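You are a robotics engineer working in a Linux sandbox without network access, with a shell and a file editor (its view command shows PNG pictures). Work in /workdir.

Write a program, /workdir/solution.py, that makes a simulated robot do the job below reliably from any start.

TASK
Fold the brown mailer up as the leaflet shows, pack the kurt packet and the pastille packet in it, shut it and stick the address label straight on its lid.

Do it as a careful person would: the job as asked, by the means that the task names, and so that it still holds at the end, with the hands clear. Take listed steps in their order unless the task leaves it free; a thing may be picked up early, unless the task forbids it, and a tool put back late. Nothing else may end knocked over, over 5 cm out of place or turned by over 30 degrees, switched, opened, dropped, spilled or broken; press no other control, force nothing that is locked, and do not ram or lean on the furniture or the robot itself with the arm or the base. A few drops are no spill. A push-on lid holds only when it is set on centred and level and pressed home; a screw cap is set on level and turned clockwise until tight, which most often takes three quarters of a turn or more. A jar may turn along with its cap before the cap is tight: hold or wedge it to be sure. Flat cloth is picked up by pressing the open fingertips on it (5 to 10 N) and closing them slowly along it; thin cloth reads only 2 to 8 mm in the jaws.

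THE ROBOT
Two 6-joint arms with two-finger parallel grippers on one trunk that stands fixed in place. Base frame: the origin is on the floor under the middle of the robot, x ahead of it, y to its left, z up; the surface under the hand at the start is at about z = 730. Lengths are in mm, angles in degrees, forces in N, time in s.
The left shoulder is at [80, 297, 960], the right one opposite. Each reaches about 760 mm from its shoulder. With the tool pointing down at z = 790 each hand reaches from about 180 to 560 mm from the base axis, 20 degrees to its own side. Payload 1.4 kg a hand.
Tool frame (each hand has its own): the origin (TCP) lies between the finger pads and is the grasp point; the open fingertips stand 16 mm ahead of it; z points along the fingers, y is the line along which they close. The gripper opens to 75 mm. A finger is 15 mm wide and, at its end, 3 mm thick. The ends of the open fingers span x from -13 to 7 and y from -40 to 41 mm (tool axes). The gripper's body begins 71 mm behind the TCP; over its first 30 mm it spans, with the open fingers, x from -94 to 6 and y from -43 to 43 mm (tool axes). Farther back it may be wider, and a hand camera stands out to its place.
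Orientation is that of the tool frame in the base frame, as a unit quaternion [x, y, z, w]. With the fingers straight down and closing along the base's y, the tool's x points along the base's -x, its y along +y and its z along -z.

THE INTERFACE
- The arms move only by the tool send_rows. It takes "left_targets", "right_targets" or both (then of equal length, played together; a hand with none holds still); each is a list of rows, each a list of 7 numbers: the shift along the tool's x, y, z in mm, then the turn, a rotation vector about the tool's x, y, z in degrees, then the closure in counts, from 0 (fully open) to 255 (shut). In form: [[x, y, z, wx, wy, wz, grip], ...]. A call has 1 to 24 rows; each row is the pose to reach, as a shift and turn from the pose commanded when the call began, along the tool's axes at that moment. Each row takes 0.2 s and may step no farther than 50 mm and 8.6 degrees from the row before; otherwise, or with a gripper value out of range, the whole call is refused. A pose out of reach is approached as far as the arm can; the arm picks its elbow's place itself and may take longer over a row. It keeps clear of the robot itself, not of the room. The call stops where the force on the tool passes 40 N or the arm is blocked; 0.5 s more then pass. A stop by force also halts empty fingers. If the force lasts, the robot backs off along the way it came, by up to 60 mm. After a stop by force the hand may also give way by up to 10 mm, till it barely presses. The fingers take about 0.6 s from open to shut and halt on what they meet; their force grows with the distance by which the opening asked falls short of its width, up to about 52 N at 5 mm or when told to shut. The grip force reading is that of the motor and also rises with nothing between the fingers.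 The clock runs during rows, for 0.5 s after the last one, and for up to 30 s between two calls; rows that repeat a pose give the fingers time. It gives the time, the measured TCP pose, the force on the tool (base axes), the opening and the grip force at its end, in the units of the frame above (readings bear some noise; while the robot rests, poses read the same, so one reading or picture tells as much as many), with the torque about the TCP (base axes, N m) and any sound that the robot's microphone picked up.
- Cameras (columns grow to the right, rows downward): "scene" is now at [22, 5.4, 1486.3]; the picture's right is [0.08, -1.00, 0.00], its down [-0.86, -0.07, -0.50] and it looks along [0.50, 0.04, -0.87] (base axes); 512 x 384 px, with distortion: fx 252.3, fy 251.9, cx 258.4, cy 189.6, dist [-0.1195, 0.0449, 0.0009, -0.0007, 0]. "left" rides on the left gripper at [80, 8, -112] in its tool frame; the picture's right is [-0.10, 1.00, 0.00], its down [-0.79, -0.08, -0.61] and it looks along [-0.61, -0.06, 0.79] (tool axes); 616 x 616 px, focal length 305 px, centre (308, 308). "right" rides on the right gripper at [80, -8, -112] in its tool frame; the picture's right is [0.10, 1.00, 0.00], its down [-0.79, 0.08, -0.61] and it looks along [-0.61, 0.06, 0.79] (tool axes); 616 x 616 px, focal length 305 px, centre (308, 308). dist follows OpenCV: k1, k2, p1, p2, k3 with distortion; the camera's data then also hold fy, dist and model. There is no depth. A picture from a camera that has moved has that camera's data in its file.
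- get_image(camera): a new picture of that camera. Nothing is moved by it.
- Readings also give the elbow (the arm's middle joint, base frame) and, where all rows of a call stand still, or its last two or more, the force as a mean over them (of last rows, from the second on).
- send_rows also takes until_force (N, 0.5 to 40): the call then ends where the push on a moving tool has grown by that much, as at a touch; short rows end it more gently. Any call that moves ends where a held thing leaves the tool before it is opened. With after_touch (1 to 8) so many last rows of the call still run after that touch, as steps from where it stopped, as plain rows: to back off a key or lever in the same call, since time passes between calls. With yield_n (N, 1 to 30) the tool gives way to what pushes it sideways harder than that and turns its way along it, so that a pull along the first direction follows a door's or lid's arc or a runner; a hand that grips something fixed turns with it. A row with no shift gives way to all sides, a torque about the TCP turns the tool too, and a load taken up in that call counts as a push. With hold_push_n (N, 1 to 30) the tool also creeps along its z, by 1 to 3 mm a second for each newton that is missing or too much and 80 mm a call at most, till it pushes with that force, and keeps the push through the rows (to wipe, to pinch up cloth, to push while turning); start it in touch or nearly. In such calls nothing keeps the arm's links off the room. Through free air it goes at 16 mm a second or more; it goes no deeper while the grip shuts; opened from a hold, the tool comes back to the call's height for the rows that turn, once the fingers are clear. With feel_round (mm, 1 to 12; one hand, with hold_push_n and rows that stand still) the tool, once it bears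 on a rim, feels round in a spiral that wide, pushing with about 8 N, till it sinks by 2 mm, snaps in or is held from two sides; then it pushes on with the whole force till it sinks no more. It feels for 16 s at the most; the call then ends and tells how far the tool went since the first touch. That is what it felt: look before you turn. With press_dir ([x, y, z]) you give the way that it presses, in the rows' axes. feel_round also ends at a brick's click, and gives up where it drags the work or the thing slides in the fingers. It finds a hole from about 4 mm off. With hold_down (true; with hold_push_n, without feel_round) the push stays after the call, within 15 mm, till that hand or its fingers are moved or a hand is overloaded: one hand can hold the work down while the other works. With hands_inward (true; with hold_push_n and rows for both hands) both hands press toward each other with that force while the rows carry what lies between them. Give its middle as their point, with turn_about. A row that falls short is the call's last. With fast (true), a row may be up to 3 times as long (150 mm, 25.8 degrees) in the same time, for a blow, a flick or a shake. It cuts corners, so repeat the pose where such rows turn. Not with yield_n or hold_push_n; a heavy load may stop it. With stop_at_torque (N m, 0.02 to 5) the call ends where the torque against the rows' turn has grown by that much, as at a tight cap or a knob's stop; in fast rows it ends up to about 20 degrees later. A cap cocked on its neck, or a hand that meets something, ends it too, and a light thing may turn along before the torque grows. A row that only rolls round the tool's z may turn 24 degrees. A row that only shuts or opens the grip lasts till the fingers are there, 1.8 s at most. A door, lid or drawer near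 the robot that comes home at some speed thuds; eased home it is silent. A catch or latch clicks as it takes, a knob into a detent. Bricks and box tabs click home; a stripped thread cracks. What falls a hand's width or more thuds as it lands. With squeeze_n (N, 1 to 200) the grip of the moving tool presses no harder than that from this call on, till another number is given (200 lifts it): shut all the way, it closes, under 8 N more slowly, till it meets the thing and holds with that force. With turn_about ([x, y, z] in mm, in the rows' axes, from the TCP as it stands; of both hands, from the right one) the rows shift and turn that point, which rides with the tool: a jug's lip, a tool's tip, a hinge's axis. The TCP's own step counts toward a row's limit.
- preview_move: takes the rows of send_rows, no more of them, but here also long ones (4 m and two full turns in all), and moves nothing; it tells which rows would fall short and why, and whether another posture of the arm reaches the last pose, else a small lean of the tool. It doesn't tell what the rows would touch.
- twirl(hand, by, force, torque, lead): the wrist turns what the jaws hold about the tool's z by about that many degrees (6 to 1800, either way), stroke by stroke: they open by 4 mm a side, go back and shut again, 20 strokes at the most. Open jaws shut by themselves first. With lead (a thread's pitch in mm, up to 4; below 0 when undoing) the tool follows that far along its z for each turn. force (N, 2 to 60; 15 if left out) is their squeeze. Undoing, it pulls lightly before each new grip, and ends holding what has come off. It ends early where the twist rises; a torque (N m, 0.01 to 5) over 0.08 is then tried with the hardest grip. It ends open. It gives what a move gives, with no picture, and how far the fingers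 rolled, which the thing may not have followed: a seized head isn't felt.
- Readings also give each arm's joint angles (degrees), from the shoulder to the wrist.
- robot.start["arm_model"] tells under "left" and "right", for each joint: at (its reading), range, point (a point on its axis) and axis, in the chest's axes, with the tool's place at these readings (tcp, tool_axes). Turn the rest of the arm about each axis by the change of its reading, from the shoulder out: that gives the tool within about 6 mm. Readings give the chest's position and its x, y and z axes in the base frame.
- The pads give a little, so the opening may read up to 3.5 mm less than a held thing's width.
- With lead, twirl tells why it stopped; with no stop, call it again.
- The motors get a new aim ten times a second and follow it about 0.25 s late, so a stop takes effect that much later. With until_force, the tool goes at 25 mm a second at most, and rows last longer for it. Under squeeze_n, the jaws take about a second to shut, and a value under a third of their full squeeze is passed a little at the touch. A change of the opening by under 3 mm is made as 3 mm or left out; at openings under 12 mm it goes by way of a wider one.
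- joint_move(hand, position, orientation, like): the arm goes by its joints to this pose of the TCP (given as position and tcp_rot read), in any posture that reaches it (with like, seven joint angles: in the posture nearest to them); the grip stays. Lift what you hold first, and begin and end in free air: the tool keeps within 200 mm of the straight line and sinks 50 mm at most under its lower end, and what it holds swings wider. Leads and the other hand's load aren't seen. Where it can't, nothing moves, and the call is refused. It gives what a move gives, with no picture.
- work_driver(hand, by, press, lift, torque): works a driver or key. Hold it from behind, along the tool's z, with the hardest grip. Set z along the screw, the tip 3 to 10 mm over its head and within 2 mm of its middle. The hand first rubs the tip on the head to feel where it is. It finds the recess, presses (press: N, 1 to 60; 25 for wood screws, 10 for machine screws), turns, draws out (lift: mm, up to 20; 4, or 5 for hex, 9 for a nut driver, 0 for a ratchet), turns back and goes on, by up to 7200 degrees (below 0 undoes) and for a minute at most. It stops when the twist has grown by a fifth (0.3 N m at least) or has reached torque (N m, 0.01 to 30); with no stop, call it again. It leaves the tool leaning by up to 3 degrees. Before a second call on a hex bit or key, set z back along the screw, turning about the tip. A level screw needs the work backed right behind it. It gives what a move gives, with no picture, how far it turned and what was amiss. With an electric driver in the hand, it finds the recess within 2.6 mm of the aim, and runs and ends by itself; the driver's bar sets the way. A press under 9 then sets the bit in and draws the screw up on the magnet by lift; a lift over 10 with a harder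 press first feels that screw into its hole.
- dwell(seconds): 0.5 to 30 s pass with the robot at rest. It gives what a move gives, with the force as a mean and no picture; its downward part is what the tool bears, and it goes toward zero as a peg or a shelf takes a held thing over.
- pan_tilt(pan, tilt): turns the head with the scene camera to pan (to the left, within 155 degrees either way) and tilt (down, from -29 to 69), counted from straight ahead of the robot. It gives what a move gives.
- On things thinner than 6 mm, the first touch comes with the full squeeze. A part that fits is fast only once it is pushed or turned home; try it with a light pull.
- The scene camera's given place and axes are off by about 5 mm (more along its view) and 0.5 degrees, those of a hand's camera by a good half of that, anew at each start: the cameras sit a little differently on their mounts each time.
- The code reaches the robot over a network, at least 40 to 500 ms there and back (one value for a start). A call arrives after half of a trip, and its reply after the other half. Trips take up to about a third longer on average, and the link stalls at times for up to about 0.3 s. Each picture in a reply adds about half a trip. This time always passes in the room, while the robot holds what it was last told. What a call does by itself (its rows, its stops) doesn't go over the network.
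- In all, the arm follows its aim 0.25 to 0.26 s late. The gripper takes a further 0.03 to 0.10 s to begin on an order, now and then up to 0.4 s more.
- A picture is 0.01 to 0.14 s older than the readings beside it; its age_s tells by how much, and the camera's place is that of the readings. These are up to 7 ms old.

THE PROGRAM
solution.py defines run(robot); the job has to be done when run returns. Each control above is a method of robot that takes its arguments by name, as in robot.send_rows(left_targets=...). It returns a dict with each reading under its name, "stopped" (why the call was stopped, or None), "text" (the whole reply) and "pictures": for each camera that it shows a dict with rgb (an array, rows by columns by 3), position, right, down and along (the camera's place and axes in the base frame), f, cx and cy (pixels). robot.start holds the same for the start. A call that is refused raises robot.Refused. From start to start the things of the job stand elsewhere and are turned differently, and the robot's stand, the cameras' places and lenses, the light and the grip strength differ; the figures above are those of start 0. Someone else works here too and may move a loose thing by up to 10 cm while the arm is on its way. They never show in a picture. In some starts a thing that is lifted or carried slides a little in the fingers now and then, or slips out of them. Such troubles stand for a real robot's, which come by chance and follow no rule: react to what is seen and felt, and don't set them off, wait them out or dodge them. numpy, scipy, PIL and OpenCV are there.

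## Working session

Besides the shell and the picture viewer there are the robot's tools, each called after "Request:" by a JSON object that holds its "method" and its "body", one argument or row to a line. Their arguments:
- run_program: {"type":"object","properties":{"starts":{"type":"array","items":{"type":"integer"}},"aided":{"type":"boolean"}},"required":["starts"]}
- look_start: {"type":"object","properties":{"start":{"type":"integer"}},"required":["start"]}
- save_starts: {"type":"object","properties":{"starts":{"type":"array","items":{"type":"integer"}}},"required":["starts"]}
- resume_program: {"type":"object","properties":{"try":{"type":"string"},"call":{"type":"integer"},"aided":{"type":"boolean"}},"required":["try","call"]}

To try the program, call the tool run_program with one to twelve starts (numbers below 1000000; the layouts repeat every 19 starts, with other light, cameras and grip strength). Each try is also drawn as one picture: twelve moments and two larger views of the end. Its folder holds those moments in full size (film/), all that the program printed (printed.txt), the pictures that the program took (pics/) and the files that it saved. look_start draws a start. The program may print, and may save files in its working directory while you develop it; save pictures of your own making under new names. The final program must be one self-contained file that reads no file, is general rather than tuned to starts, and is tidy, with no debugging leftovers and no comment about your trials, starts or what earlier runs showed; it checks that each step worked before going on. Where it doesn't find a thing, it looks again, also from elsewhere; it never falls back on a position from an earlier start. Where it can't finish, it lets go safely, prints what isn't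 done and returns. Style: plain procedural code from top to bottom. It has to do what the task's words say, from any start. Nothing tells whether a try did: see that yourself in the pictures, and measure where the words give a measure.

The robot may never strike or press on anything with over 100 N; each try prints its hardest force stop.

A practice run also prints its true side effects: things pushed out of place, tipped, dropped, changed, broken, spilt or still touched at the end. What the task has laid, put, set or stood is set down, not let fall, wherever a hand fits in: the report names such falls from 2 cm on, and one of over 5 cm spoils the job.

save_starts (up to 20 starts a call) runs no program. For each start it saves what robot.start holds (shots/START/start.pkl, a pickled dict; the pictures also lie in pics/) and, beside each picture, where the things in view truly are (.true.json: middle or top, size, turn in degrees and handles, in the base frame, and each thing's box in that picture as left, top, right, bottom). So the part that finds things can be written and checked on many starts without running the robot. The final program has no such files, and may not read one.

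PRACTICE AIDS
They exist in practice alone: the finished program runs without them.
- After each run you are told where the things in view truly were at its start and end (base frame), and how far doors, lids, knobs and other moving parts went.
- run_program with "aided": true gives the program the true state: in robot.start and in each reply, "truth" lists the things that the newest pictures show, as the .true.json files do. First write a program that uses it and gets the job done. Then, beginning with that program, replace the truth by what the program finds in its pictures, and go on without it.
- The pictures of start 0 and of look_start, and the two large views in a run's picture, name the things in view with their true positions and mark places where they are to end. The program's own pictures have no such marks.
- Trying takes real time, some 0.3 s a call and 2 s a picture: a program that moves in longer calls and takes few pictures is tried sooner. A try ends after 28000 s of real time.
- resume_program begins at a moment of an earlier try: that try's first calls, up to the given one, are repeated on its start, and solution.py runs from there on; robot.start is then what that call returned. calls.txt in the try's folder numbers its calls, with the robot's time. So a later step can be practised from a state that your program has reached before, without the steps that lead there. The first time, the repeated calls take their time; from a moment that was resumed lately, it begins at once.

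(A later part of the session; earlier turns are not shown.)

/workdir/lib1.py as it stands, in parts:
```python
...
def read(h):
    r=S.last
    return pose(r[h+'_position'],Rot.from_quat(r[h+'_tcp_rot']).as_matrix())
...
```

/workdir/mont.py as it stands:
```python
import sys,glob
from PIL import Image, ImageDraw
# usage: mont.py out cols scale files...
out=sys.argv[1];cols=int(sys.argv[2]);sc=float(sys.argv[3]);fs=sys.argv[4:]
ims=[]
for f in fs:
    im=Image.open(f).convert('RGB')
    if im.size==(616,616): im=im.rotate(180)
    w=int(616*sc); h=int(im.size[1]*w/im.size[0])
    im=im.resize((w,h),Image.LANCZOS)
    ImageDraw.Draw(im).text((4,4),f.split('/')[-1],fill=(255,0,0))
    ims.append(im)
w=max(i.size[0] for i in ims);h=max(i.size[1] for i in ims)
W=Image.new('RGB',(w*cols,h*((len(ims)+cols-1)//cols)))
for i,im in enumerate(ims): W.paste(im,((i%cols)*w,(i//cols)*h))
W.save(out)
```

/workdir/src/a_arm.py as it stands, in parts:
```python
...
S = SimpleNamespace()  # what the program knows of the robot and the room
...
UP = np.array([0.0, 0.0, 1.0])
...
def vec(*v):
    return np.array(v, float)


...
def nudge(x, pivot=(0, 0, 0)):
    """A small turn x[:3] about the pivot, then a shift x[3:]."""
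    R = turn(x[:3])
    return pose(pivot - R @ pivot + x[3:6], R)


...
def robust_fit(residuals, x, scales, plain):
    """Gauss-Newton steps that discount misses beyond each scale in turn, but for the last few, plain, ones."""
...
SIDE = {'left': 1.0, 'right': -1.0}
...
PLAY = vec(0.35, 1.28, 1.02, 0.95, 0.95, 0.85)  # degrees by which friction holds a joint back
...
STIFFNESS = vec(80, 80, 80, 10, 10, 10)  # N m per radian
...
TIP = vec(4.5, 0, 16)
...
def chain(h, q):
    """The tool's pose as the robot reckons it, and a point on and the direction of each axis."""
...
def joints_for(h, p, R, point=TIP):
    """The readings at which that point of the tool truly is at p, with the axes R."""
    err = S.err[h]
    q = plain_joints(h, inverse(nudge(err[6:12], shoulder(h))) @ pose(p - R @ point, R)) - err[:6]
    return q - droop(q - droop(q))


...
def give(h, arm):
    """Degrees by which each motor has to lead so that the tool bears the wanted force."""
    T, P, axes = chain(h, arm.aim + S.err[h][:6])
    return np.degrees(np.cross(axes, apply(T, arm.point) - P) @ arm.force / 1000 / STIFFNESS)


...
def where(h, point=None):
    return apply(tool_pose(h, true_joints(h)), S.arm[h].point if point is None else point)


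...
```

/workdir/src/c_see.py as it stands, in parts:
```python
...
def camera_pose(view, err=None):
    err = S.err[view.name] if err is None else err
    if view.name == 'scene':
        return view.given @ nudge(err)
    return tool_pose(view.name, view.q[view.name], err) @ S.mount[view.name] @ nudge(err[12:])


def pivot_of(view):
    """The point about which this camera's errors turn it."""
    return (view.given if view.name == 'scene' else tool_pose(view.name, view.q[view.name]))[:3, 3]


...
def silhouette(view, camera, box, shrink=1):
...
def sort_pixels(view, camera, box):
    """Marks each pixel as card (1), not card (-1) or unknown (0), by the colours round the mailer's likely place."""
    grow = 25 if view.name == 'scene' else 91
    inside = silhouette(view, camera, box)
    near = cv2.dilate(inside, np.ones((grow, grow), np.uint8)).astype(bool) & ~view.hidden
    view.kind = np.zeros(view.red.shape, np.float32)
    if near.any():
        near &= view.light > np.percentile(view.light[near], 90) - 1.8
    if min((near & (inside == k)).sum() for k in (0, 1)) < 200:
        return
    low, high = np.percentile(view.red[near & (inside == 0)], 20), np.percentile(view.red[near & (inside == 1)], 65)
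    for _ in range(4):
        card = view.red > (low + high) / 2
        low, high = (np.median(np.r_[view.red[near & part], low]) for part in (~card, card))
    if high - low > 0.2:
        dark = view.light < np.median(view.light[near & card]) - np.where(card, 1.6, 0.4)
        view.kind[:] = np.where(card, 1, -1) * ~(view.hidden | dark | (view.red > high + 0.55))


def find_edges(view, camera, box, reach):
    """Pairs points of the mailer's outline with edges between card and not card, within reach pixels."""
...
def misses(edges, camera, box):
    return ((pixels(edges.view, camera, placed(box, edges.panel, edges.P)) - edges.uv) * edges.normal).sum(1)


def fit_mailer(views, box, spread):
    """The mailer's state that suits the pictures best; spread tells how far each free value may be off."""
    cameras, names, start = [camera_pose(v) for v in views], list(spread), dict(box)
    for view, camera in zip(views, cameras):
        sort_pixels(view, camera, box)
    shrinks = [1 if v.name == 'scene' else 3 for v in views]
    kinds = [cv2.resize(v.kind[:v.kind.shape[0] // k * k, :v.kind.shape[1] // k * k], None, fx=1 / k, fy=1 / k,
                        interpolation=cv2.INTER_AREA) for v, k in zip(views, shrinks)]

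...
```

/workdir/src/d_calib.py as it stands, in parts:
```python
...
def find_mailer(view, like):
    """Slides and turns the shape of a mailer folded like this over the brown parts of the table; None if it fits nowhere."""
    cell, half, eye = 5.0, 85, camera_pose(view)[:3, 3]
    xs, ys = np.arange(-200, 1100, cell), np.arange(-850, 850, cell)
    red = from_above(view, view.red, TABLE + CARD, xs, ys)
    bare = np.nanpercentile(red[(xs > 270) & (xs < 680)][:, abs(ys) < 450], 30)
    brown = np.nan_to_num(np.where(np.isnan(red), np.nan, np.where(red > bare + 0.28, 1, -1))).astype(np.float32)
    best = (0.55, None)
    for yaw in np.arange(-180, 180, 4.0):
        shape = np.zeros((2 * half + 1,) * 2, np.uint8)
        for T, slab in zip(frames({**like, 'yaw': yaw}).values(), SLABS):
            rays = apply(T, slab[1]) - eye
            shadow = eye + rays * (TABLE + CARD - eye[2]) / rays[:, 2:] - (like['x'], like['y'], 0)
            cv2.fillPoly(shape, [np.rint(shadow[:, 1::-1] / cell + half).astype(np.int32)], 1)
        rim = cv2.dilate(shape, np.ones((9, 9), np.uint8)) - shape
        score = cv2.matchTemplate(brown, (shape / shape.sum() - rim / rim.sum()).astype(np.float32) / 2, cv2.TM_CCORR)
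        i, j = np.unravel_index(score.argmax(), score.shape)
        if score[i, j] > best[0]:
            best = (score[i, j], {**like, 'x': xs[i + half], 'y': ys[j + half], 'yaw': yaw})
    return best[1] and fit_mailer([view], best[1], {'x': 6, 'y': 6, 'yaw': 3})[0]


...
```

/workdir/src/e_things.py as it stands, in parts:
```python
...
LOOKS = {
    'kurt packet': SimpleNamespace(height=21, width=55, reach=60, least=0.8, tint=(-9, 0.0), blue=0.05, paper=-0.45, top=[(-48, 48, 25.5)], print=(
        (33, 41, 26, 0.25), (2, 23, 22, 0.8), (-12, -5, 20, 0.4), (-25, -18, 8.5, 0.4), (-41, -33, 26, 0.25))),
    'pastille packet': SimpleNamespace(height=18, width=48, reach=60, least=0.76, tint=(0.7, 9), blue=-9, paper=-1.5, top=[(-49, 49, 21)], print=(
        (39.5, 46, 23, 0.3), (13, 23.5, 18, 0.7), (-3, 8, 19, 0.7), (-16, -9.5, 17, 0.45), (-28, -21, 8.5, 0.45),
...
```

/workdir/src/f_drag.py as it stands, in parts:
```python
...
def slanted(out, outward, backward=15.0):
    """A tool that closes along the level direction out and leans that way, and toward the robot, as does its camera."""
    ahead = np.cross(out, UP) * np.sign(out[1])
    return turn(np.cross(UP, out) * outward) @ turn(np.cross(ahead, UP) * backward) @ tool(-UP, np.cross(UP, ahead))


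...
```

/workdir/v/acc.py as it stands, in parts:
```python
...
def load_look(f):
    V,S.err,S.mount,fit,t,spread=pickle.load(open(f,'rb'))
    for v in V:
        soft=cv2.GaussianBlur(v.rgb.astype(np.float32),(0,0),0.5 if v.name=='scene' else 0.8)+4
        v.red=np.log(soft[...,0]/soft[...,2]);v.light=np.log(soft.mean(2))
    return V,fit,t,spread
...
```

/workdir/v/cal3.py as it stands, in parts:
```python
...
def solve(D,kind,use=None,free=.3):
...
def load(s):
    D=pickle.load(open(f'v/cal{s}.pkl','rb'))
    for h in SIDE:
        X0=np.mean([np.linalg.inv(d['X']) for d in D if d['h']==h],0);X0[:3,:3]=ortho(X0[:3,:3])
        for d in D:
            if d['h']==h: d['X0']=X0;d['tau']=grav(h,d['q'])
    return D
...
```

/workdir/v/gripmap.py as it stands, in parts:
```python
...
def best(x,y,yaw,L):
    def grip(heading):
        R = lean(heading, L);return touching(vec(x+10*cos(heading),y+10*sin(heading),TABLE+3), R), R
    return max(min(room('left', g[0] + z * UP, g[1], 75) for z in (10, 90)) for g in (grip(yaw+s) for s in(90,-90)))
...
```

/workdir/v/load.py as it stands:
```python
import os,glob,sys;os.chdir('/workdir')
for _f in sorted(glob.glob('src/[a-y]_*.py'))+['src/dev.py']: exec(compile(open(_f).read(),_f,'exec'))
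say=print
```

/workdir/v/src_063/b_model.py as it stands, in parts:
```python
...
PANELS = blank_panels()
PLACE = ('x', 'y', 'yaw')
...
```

```bash
cd /workdir; sed -i 's/least=0.8, /least=0.83, /; s/least=0.76, /least=0.81, /' src/e_things.py; cut -c1-170 runs/063_start198/log.txt | head -16; grep -h "^park\|^places" runs/063_start{190,191,196,197,199,203,205}/log.txt | cut -c1-130; python3 mont.py v/m.png 3 0.8 runs/063_start198/film/0[0-5]*.png
```

```text
shares [1.0, 0.65, 0.99, 0.98, 0.97, 1.0, 0.98, 0.99, 1.0, 0.96, 1.0, 0.98, 1.0, 0.92, 0.87]
places [410. -40.  -4.] {'right': array([430.,  50., -90.]), 'left': array([430., -35., -90.])}
park pastille packet [541. 115. 748.] [550. 320. 748.]
park pastille packet [542. 118. 748.] [550. 320. 748.]
park pastille packet [542. 124. 748.] [550. 320. 748.]
park pastille packet [542. 128. 748.] [550. 320. 748.]
park pastille packet [542. 131. 748.] [550. 320. 748.]
park pastille packet [543. 137. 748.] [550. 320. 748.]
stroke to [ 444.1 -120.1    1.6]
  LOOK 1 t146 share 0.90 x 460±0.3(460) y -130±0.1(-130) yaw 8±0.1(8)
stroke to [411.  -41.8  -3.8]
  LOOK 2 t154 share 0.72 x 418±0.4(418) y -45±0.2(-45) yaw -3±0.1(-3)
CHECKPOINT ready 153.7
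    {}
  overrun 32.0
  LOOK 3 t169 share 0.79 x 417±0.4(418) y -45±0.3(-45) yaw -3±0.1(-3) back 6±0.5(-0) lid -6±0.9(0) tuck 4±1.5(-0)
places [410. -15.  -4.] {'right': array([430.,  50., -90.]), 'left': array([430., -35., -90.])}
park kurt packet [546. 519. 751.] [510. 490. 751.]
places [410. -15.  -4.] {'right': array([430.,  80., -90.]), 'left': array([430. , -22.5, -90. ])}
park kurt packet [302. 307. 751.] [290. 350. 751.]
park pastille packet [487. 337. 748.] [520. 390. 748.]
places [410. -15.  -4.] {'right': array([430.,  50., -90.]), 'left': array([430., -35., -90.])}
park kurt packet [374. 337. 751.] [330. 370. 751.]
park pastille packet [502. 197. 748.] [550. 350. 748.]
places [410. -15.  -4.] {'right': array([430.,  80., -90.]), 'left': array([430., -35., -90.])}
park pastille packet [336. 223. 748.] [460. 410. 748.]
places [410. -15.  -4.] {'right': array([430.,  50., -90.]), 'left': array([430., -35., -90.])}
park kurt packet [437. 300. 751.] [440. 410. 751.]
park pastille packet [678. 243. 748.] [550. 340. 748.]
park pastille packet [662. 260. 748.] [550. 340. 748.]
park pastille packet [564. 332. 748.] [550. 340. 748.]
places [410. -15.  -4.] {'right': array([430.,  50., -90.]), 'left': array([430., -35., -90.])}
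park pastille packet [396. 400. 748.] [400. 420. 748.]
park kurt packet [412. 170. 751.] [290. 340. 751.]
park kurt packet [294. 340. 751.] [370. 300. 751.]
park kurt packet [376. 306. 751.] [376. 306. 751.]
park kurt packet [377. 306. 751.] [377. 306. 751.]
places [400.  -27.5  -4. ] {'right': array([430.,  50., -90.]), 'left': array([430., -35., -90.])}
park kurt packet [319. 248. 751.] [290. 340. 751.]
park kurt packet [376. 312. 751.] [310. 350. 751.]
park kurt packet [313. 350. 751.] [380. 330. 751.]
```

View /workdir/v/m.png

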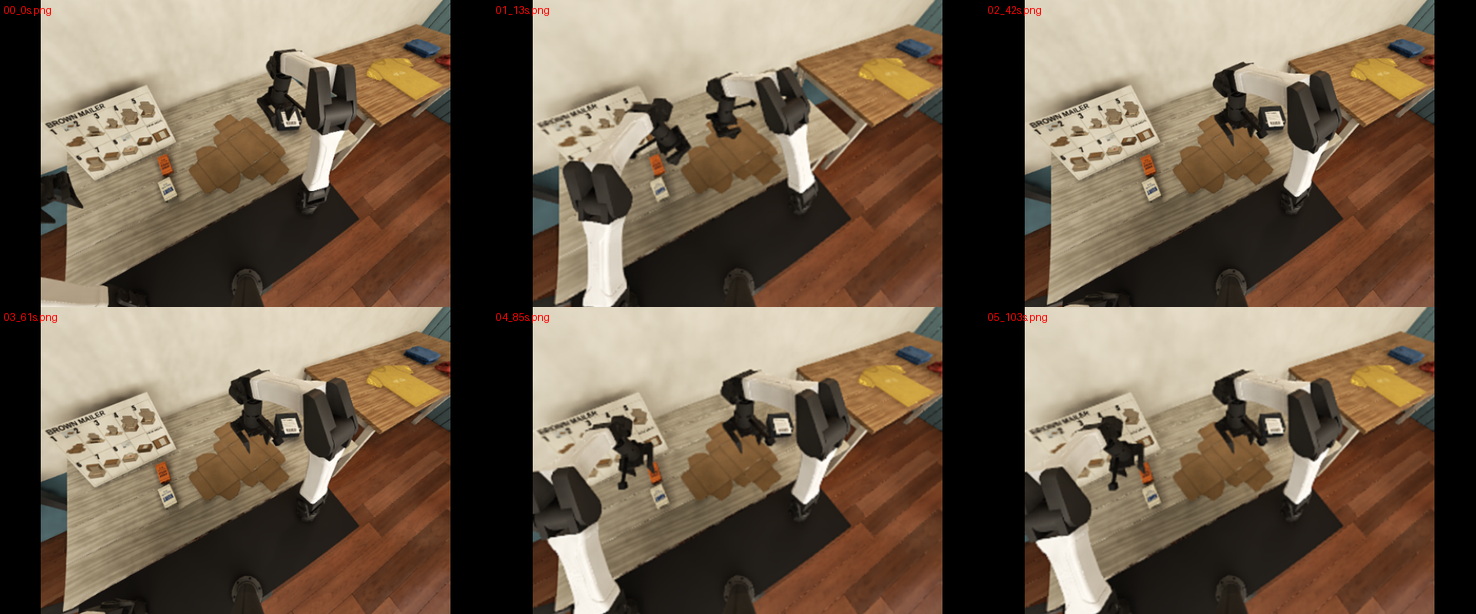

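```bash
cd /workdir; python3 - <<'E'
import re,pickle,glob
L=pickle.load(open('v/layouts.pkl','rb'))
for d in sorted(glob.glob('runs/063*')):
    s=int(d.split('start')[1]);m=L[s%19]['brown mailer'];cur=m['centre'][:2]+[m['yaw']];t=open(d+'/log.txt').read()
    for a in re.finditer(r'stroke to \[(.*?)\]\n.*?LOOK.*?x (-?\d+).*? y (-?\d+).*? yaw (-?\d+)',t,re.S):
        aim=list(map(float,a.group(1).split()));got=list(map(float,a.groups()[1:]));w=lambda x:(x+180)%360-180
        print(s,'aim',[round(aim[0]-cur[0]),round(aim[1]-cur[1]),round(w(aim[2]-cur[2]))],'got',[round(got[0]-cur[0]),round(got[1]-cur[1]),round(w(got[2]-cur[2]))],end='; ');cur=got
    print()
E
```

```text
190 aim [-32, -57, 84] got [-26, -30, 46]; 190 aim [17, -37, 80] got [11, -45, 63]; 190 aim [7, 8, 19] got [2, 12, 12]; 190 aim [5, -4, 7] got [3, 1, 3]; 
191 aim [-14, -44, 83] got [-13, -29, 73]; 191 aim [55, -15, 53] got [22, -2, 37]; 191 aim [33, -13, 17] got [25, 1, 10]; 191 aim [9, -14, 7] got [6, -13, 5]; 

196 aim [-73, 46, 77] got [-57, 56, 55]; 196 aim [-20, 41, 71] got [-14, 67, 66]; 196 aim [-6, -24, 6] got [-5, -23, 5]; 
197 aim [-78, -12, -61] got [-42, -23, -24]; 197 aim [-62, 23, -68] got [-43, 11, -49]; 197 aim [-21, 12, -20] got [-7, 6, -12]; 197 aim [-14, 6, -8] got [-4, 1, -5]; 
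198 aim [-8, 170, -9] got [8, 160, -3]; 198 aim [-49, 88, -12] got [-42, 85, -11]; 
199 aim [3, -7, -80] got [-7, -20, -61]; 199 aim [-38, 32, -76] got [-63, 33, -69]; 199 aim [21, 4, -12] got [25, 1, -8]; 

203 aim [19, 161, -35] got [14, 148, -28]; 203 aim [5, 16, -8] got [5, 15, -6]; 
204 aim [12, 49, 63] got [18, 46, 57]; 204 aim [58, 53, 45] got [55, 66, 35]; 204 aim [5, -12, 11] got [12, -3, 5]; 
205 aim [132, -36, -76] got [95, -2, -43]; 205 aim [6, -59, -60] got [7, -25, -44]; 205 aim [-90, 60, -47] got [-76, 47, -32]; 205 aim [-15, 13, -16] got [-9, 16, -8]; 205 aim [-8, -2, -8] got [-6, -3, -5]; 
207 aim [50, 39, 51] got [33, 45, 33]; 207 aim [21, -6, 19] got [13, 3, 12]; 
```

```bash
cd /workdir; cat > v/t4.py <<'E'
exec(open('/workdir/v/load.py').read())
def reading(h,q,dq):
    T,P,axes=chain(h,q);J=np.hstack([np.cross(axes,T[:3,3]-P)/1000,axes]);return np.linalg.solve(J,STIFFNESS*np.radians(dq))[:3]
S.err={h:np.zeros(18) for h in SIDE}
for h,p,R in(('right',vec(406,-19,733),slanted(vec(0,-1,0),22,12)),('right',vec(406,20,733),slanted(vec(0,-1,0),35,12)),('left',vec(440,-10,733),slanted(vec(0,1,0),35,12)),('left',vec(420,30,733),slanted(vec(0,1,0),25,12)),('right',vec(420,-190,737),slanted(vec(0,-1,0),45,28)),('left',vec(420,280,737),slanted(vec(0,1,0),45,10))):
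    q=joints_for(h,p,R);q0=joints_for(h,p+10*UP,R);lead=np.clip(6*(q-q0),-PLAY,PLAY);arm=SimpleNamespace(aim=q,point=TIP,force=-14*UP);g=give(h,arm)
    print(h,q,'dq',q-q0,'lead',reading(h,q,lead),'load',reading(h,q,g*1.08),'firm',reading(h,q,np.sign(g)*PLAY),'worst',np.linalg.norm(reading(h,q,PLAY*vec(1,1,-1,1,1,1))).round())
E
python3 v/t4.py
```

```text
right [ 30.6  43.3 103.2  10.5  77.7  35.4] dq [ 0.   1.5  0.2 -1.7 -0.  -0. ] lead [-3.  -1.5 -5.5] load [ -0.    0.  -15.1] firm [-2.  -1.3 -4.6] worst 14.0
right [ 30.8  45.9 106.1  -3.2  67.7  40.7] dq [ 0.   1.6 -0.  -1.6 -0.  -0. ] lead [ 4.4  2.7 -5.5] load [ -0.   -0.  -15.1] firm [-2.3 -1.3 -4.5] worst 14.0
left [27.4 49.6 97.7  2.6 66.  37.5] dq [ 0.   1.5 -0.  -1.5 -0.  -0. ] lead [ 4.7 -2.5 -5.1] load [  0.   -0.  -15.1] firm [-2.5  1.3 -4.2] worst 14.0
left [ 27.2  44.2 102.8   9.1  74.   33.2] dq [ 0.   1.5  0.2 -1.6 -0.  -0. ] lead [-2.4  0.9 -5.4] load [ -0.    0.  -15.1] firm [-2.2  1.2 -4.5] worst 14.0
right [ -3.6  38.9 133.7 -28.   49.   21.4] dq [ 0.   2.3 -0.3 -2.1 -0.   0. ] lead [ 8.7 -0.5 -8.6] load [  0.    0.  -15.1] firm [-3.   0.6 -6. ] worst 12.0
left [-16.7  50.   99.8  32.4  43.9 -13.6] dq [ 0.   1.6 -0.1 -1.5  0.   0. ] lead [ 7.8  3.6 -5.4] load [  0.    0.  -15.1] firm [-3.5 -1.7 -5.1] worst 14.0
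```

```bash
cd /workdir; python3 - <<'E'
def sub(f,a,b):
    s=open(f).read();assert s.count(a)==1,(f,a,s.count(a));open(f,'w').write(s.replace(a,b))
def cut(f,a,b,new):
    s=open(f).read();i=s.index(a);j=s.index(b,i) if b else len(s);open(f,'w').write(s[:i]+new+s[j:])
f='src/c_see.py'
cut(f,'def fit_mailer',None,'''def coverage(views, cameras, box):
    """Pixels of card within the mailer's outline, less those that aren't card."""
    return sum(v.coarse[silhouette(v, c, box, v.shrink) > 0].sum() for v, c in zip(views, cameras))


def fit_from(views, start, spread):
    """The state near this one that suits the pictures best, the share of its outline that is seen, and its coverage."""
    cameras, pivots, names, box = [camera_pose(v) for v in views], [pivot_of(v) for v in views], list(spread), start

    def merit(trial):
        return coverage(views, cameras, trial) - 6 * sum(((trial[n] - start[n]) / spread[n]) ** 2 for n in names)

    for scale in (2.0, 1.0, 0.4):
        for n in names:
            if spread[n] * scale > 1.5:
                box = max(({**box, n: box[n] + d} for d in np.linspace(-1, 1, 9) * spread[n] * scale), key=merit)
    x, prior = (np.r_[[state[n] for n in names], np.zeros(6 * len(views))] for state in (box, start))
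    slack = np.r_[[2 * spread[n] for n in names], np.repeat([(0.003, 0.05) if v.name == 'scene' else (0.15, 0.9) for v in views], 3)]

    def state(x):
        nudges = x[len(names):].reshape(-1, 6)
        return {**start, **dict(zip(names, x))}, [nudge(d, p) @ c for d, p, c in zip(nudges, pivots, cameras)]

    def residuals(x):
        trial, eyes = state(x)
        return np.concatenate([misses(e, c, trial) for e, c in zip(found, eyes)] + [(x - prior) / slack])

    for reach in (9, 5, 3):
        box, eyes = state(x)
        found = [find_edges(v, c, box, min(reach, 5) if v.name == 'scene' else reach) for v, c in zip(views, eyes)]
        x = robust_fit(residuals, x, (reach / 3, reach / 4), plain=len(x))
    box, eyes = state(x)
    share = (abs(residuals(x)[:-len(x)]) < 2).sum() / max(30, sum(len(e.expected) for e in found))
    return box, share, coverage(views, eyes, box)


def fit_mailer(views, guesses, spread):
    """The best fit to the pictures from any of these states; spread tells how far each free value may be off."""
    for view in views:
        sort_pixels(view, camera_pose(view), guesses[0])
    fits = [fit_from(views, guess, spread) for guess in guesses];S.fits=fits
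    return max(fits, key=lambda fit: fit[2] * (1 + fit[1] / 4))[:2]
''')
sub(f,"""    view.kind = np.zeros(view.red.shape, np.float32)
    if near.any():
        near &= view.light > np.percentile(view.light[near], 90) - 1.8
    if min((near & (inside == k)).sum() for k in (0, 1)) < 200:
        return
    low, high = np.percentile(view.red[near & (inside == 0)], 20), np.percentile(view.red[near & (inside == 1)], 65)
    for _ in range(4):
        card = view.red > (low + high) / 2
        low, high = (np.median(np.r_[view.red[near & part], low]) for part in (~card, card))
    if high - low > 0.2:
        dark = view.light < np.median(view.light[near & card]) - np.where(card, 1.6, 0.4)
        view.kind[:] = np.where(card, 1, -1) * ~(view.hidden | dark | (view.red > high + 0.55))
""","""    view.kind, view.shrink = np.zeros(view.red.shape, np.float32), 1 if view.name == 'scene' else 4
    if near.any():
        near &= view.light > np.percentile(view.light[near], 90) - 1.8
    if min((near & (inside == k)).sum() for k in (0, 1)) > 200:
        low, high = np.percentile(view.red[near & (inside == 0)], 20), np.percentile(view.red[near & (inside == 1)], 65)
        for _ in range(4):
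            card = view.red > (low + high) / 2
            low, high = (np.median(np.r_[view.red[near & part], low]) for part in (~card, card))
        if high - low > 0.2:
            dark = view.light < np.median(view.light[near & card]) - np.where(card, 1.6, 0.4)
            view.kind[:] = np.where(card, 1, -1) * ~(view.hidden | dark | (view.red > high + 0.55))
    view.coarse = cv2.resize(view.kind, [n // view.shrink for n in view.kind.shape[::-1]], interpolation=cv2.INTER_AREA)
""")
sub('src/d_calib.py',"fit_mailer([view], best[1], {","fit_mailer([view], [best[1]], {")
E
cat > v/t2.py <<'E'
exec(open('/workdir/v/acc.py').read().split("if __name__")[0])
GROUPS=[{'front':(68,8)},{'right front ear':(86,8),'right back ear':(86,8)},{'left front ear':(86,8),'left back ear':(86,8)},{'right outer':(44,8)},{'left outer':(44,8)},
{'left outer':(90,8),'left top':(85,8),'left inner':(92,8)},{'right outer':(90,8),'right top':(85,8),'right inner':(92,8)},{'left wing':(88,6),'right wing':(88,6),'lid':(42,8),'tuck':(22,8)},{'tuck':(63,10)},{'lid':(90,5),'tuck':(90,5)}]
for s in sys.argv[1:]:
  prev=None
  for f in sorted(glob.glob('runs/063_start%s/look*.pkl'%s)):
    V,fit,t,spread=load_look(f);b,sh=fit_mailer([V[0]],[t],{'x':8,'y':8,'yaw':2})
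    ch=[n for n in PANELS if prev and abs(t[n]-prev[n])>25 and n not in('back',)];p0=prev;prev=t
    if not ch or sh<.8: continue
    g=max(GROUPS,key=lambda g:len(set(g)&set(ch))-len(g)/10);sp={'x':6,'y':6,'yaw':3,'front':6,'back':6,**{n:v[1] for n,v in g.items()}}
    for tag,W,tt in(('after',V,b),('before',V0,b0)) if 0 else (('after',V,b),):
        pass
    for tag,ff in(('after',f),('before',f[:-6]+'%02d.pkl'%(int(f[-6:-4])-1))):
        V,_,tt,_=load_look(ff);b,_=fit_mailer([V[0]],[tt],{'x':8,'y':8,'yaw':2})
        r,sh=fit_mailer(V,[{**b,**{n:v[0] for n,v in g.items()}},{**b,**{n:p0[n] for n in g}}],sp)
        print(s,ff[-6:-4],tag,*['%.2f/%d'%x[1:] for x in S.fits],*['%s %.0f(%.0f)'%(''.join(w[0] for w in n.split()) if ' ' in n else n,r[n],b[n]) for n in sp if n not in PLACE])
E
(python3 v/t2.py 203 197 > v/o1 & python3 v/t2.py 205 199 > v/o2; wait); cat v/o1 v/o2
```

```text
203 05 after 0.96/23292 0.82/22963 front 68(68) back 10(10)
203 04 before 0.82/25552 0.99/25884 front -1(0) back 13(12)
203 09 after 0.92/26143 0.77/25352 front 51(52) back 32(32) rfe 86(86) rbe 87(86)
203 08 before 0.86/19301 0.92/19374 front 68(68) back 41(41) rfe 0(-1) rbe -0(0)
203 10 after 0.92/18016 0.91/18014 front 66(68) back 39(38) ro 37(37)
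203 09 before 0.92/26145 0.91/26154 front 50(52) back 32(32) ro 0(0)
203 12 after 0.86/25600 0.75/24763 front 48(53) back 34(32) lfe 94(86) lbe 88(86)
203 11 before 0.86/18551 0.94/18659 front 68(70) back 42(41) lfe -1(-1) lbe -1(0)
203 13 after 0.87/16998 0.85/17000 front 68(68) back 39(37) lo 40(39)
203 12 before 0.87/25549 0.87/25543 front 48(53) back 34(32) lo 1(0)
203 14 after 0.91/15592 0.87/15192 front 88(87) back 90(89) lo 92(90) lt 106(80) li 87(99)
203 13 before 0.64/16213 0.86/17024 front 68(68) back 38(37) lo 38(39) lt 4(1) li -0(1)
203 16 after 0.96/12884 0.94/12423 front 88(87) back 89(89) ro 91(90) rt 83(82) ri 104(98)
203 15 before 0.72/15601 0.86/16405 front 87(87) back 91(89) ro 38(44) rt -5(0) ri 5(0)
203 19 after 0.94/7587 0.72/6787 front 87(87) back 92(89) lw 89(88) rw 79(88) lid 40(42) tuck 20(19)
203 18 before 0.78/10105 0.93/10673 front 88(89) back 88(89) lw -3(-1) rw -2(1) lid 4(2) tuck -4(-10)
197 06 after 0.95/21283 0.95/21269 front 67(68) back 10(10)
197 05 before 0.82/23456 0.98/23789 front -0(0) back 12(11)
197 10 after 0.92/24524 0.82/23727 front 49(52) back 34(34) rfe 94(87) rbe 88(86)
197 09 before 0.87/18083 0.95/18214 front 68(68) back 45(45) rfe -2(-1) rbe 0(0)
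197 11 after 0.90/16546 0.91/16549 front 67(68) back 40(40) ro 38(38)
197 10 before 0.93/24491 0.92/24491 front 49(52) back 34(34) ro 1(0)
197 13 after 0.93/24349 0.82/23600 front 56(54) back 33(34) lfe 89(86) lbe 89(86)
197 12 before 0.88/17417 0.97/17543 front 68(70) back 42(40) lfe -1(-1) lbe 0(0)
197 14 after 0.91/15812 0.91/15813 front 68(68) back 39(39) lo 38(38)
197 13 before 0.92/24334 0.92/24331 front 54(54) back 34(34) lo 1(0)
205 07 after 0.95/19993 0.96/19982 front 67(68) back 11(11)
205 06 before 0.76/22555 0.92/22639 front -1(0) back 13(12)
205 11 after 0.87/22905 0.73/22089 front 51(52) back 34(34) rfe 90(87) rbe 88(86)
205 10 before 0.58/14482 0.63/14609 front 69(68) back 46(47) rfe 0(-1) rbe -2(0)
205 14 after 0.80/22483 0.72/21796 front 47(54) back 35(32) lfe 97(86) lbe 89(84)
205 13 before 0.60/13729 0.68/14118 front 69(70) back 47(45) lfe -1(-1) lbe -2(0)
205 15 after 0.72/10673 0.69/10594 front 70(69) back 43(37) lo 40(38)
205 14 before 0.78/22436 0.79/22458 front 49(54) back 36(32) lo 2(1)
205 18 after 0.80/9288 0.78/9304 front 73(87) back 89(89) ro 90(90) rt 82(81) ri 92(98)
205 17 before 0.55/9085 0.48/9901 front 87(88) back 87(86) ro 38(44) rt -3(0) ri 4(1)
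205 21 after 0.90/6472 0.81/5997 front 88(87) back 91(89) lw 87(87) rw 80(87) lid 41(40) tuck 21(20)
205 20 before 0.72/4834 0.80/5200 front 75(87) back 90(89) lw -6(1) rw -9(0) lid 5(0) tuck -14(-10)
205 22 after 0.93/8382 0.90/8282 front 82(90) back 91(91) tuck 60(61)
205 21 before 0.90/6487 0.90/6507 front 88(87) back 91(89) tuck 21(20)
205 23 after 0.95/5573 0.88/5061 front 89(89) back 91(91) lid 91(91) tuck 85(89)
205 22 before 0.66/7409 0.91/8284 front 76(90) back 89(91) lid 39(36) tuck 60(61)
199 09 after 0.92/22392 0.80/21630 front 46(53) back 35(35) rfe 96(87) rbe 88(86)
199 08 before 0.87/15117 0.94/15208 front 69(68) back 43(41) rfe -1(-1) rbe 1(0)
199 10 after 0.89/14469 0.89/14462 front 66(68) back 41(41) ro 38(38)
199 09 before 0.92/22364 0.93/22366 front 46(53) back 35(35) ro 1(0)
199 12 after 0.91/22020 0.81/21308 front 51(52) back 35(34) lfe 92(86) lbe 89(86)
199 11 before 0.86/14903 0.96/15079 front 68(70) back 43(42) lfe -1(-1) lbe 0(0)
199 13 after 0.83/13806 0.79/13726 front 68(68) back 40(40) lo 39(39)
199 12 before 0.90/21990 0.91/22001 front 51(52) back 35(34) lo 1(0)
```

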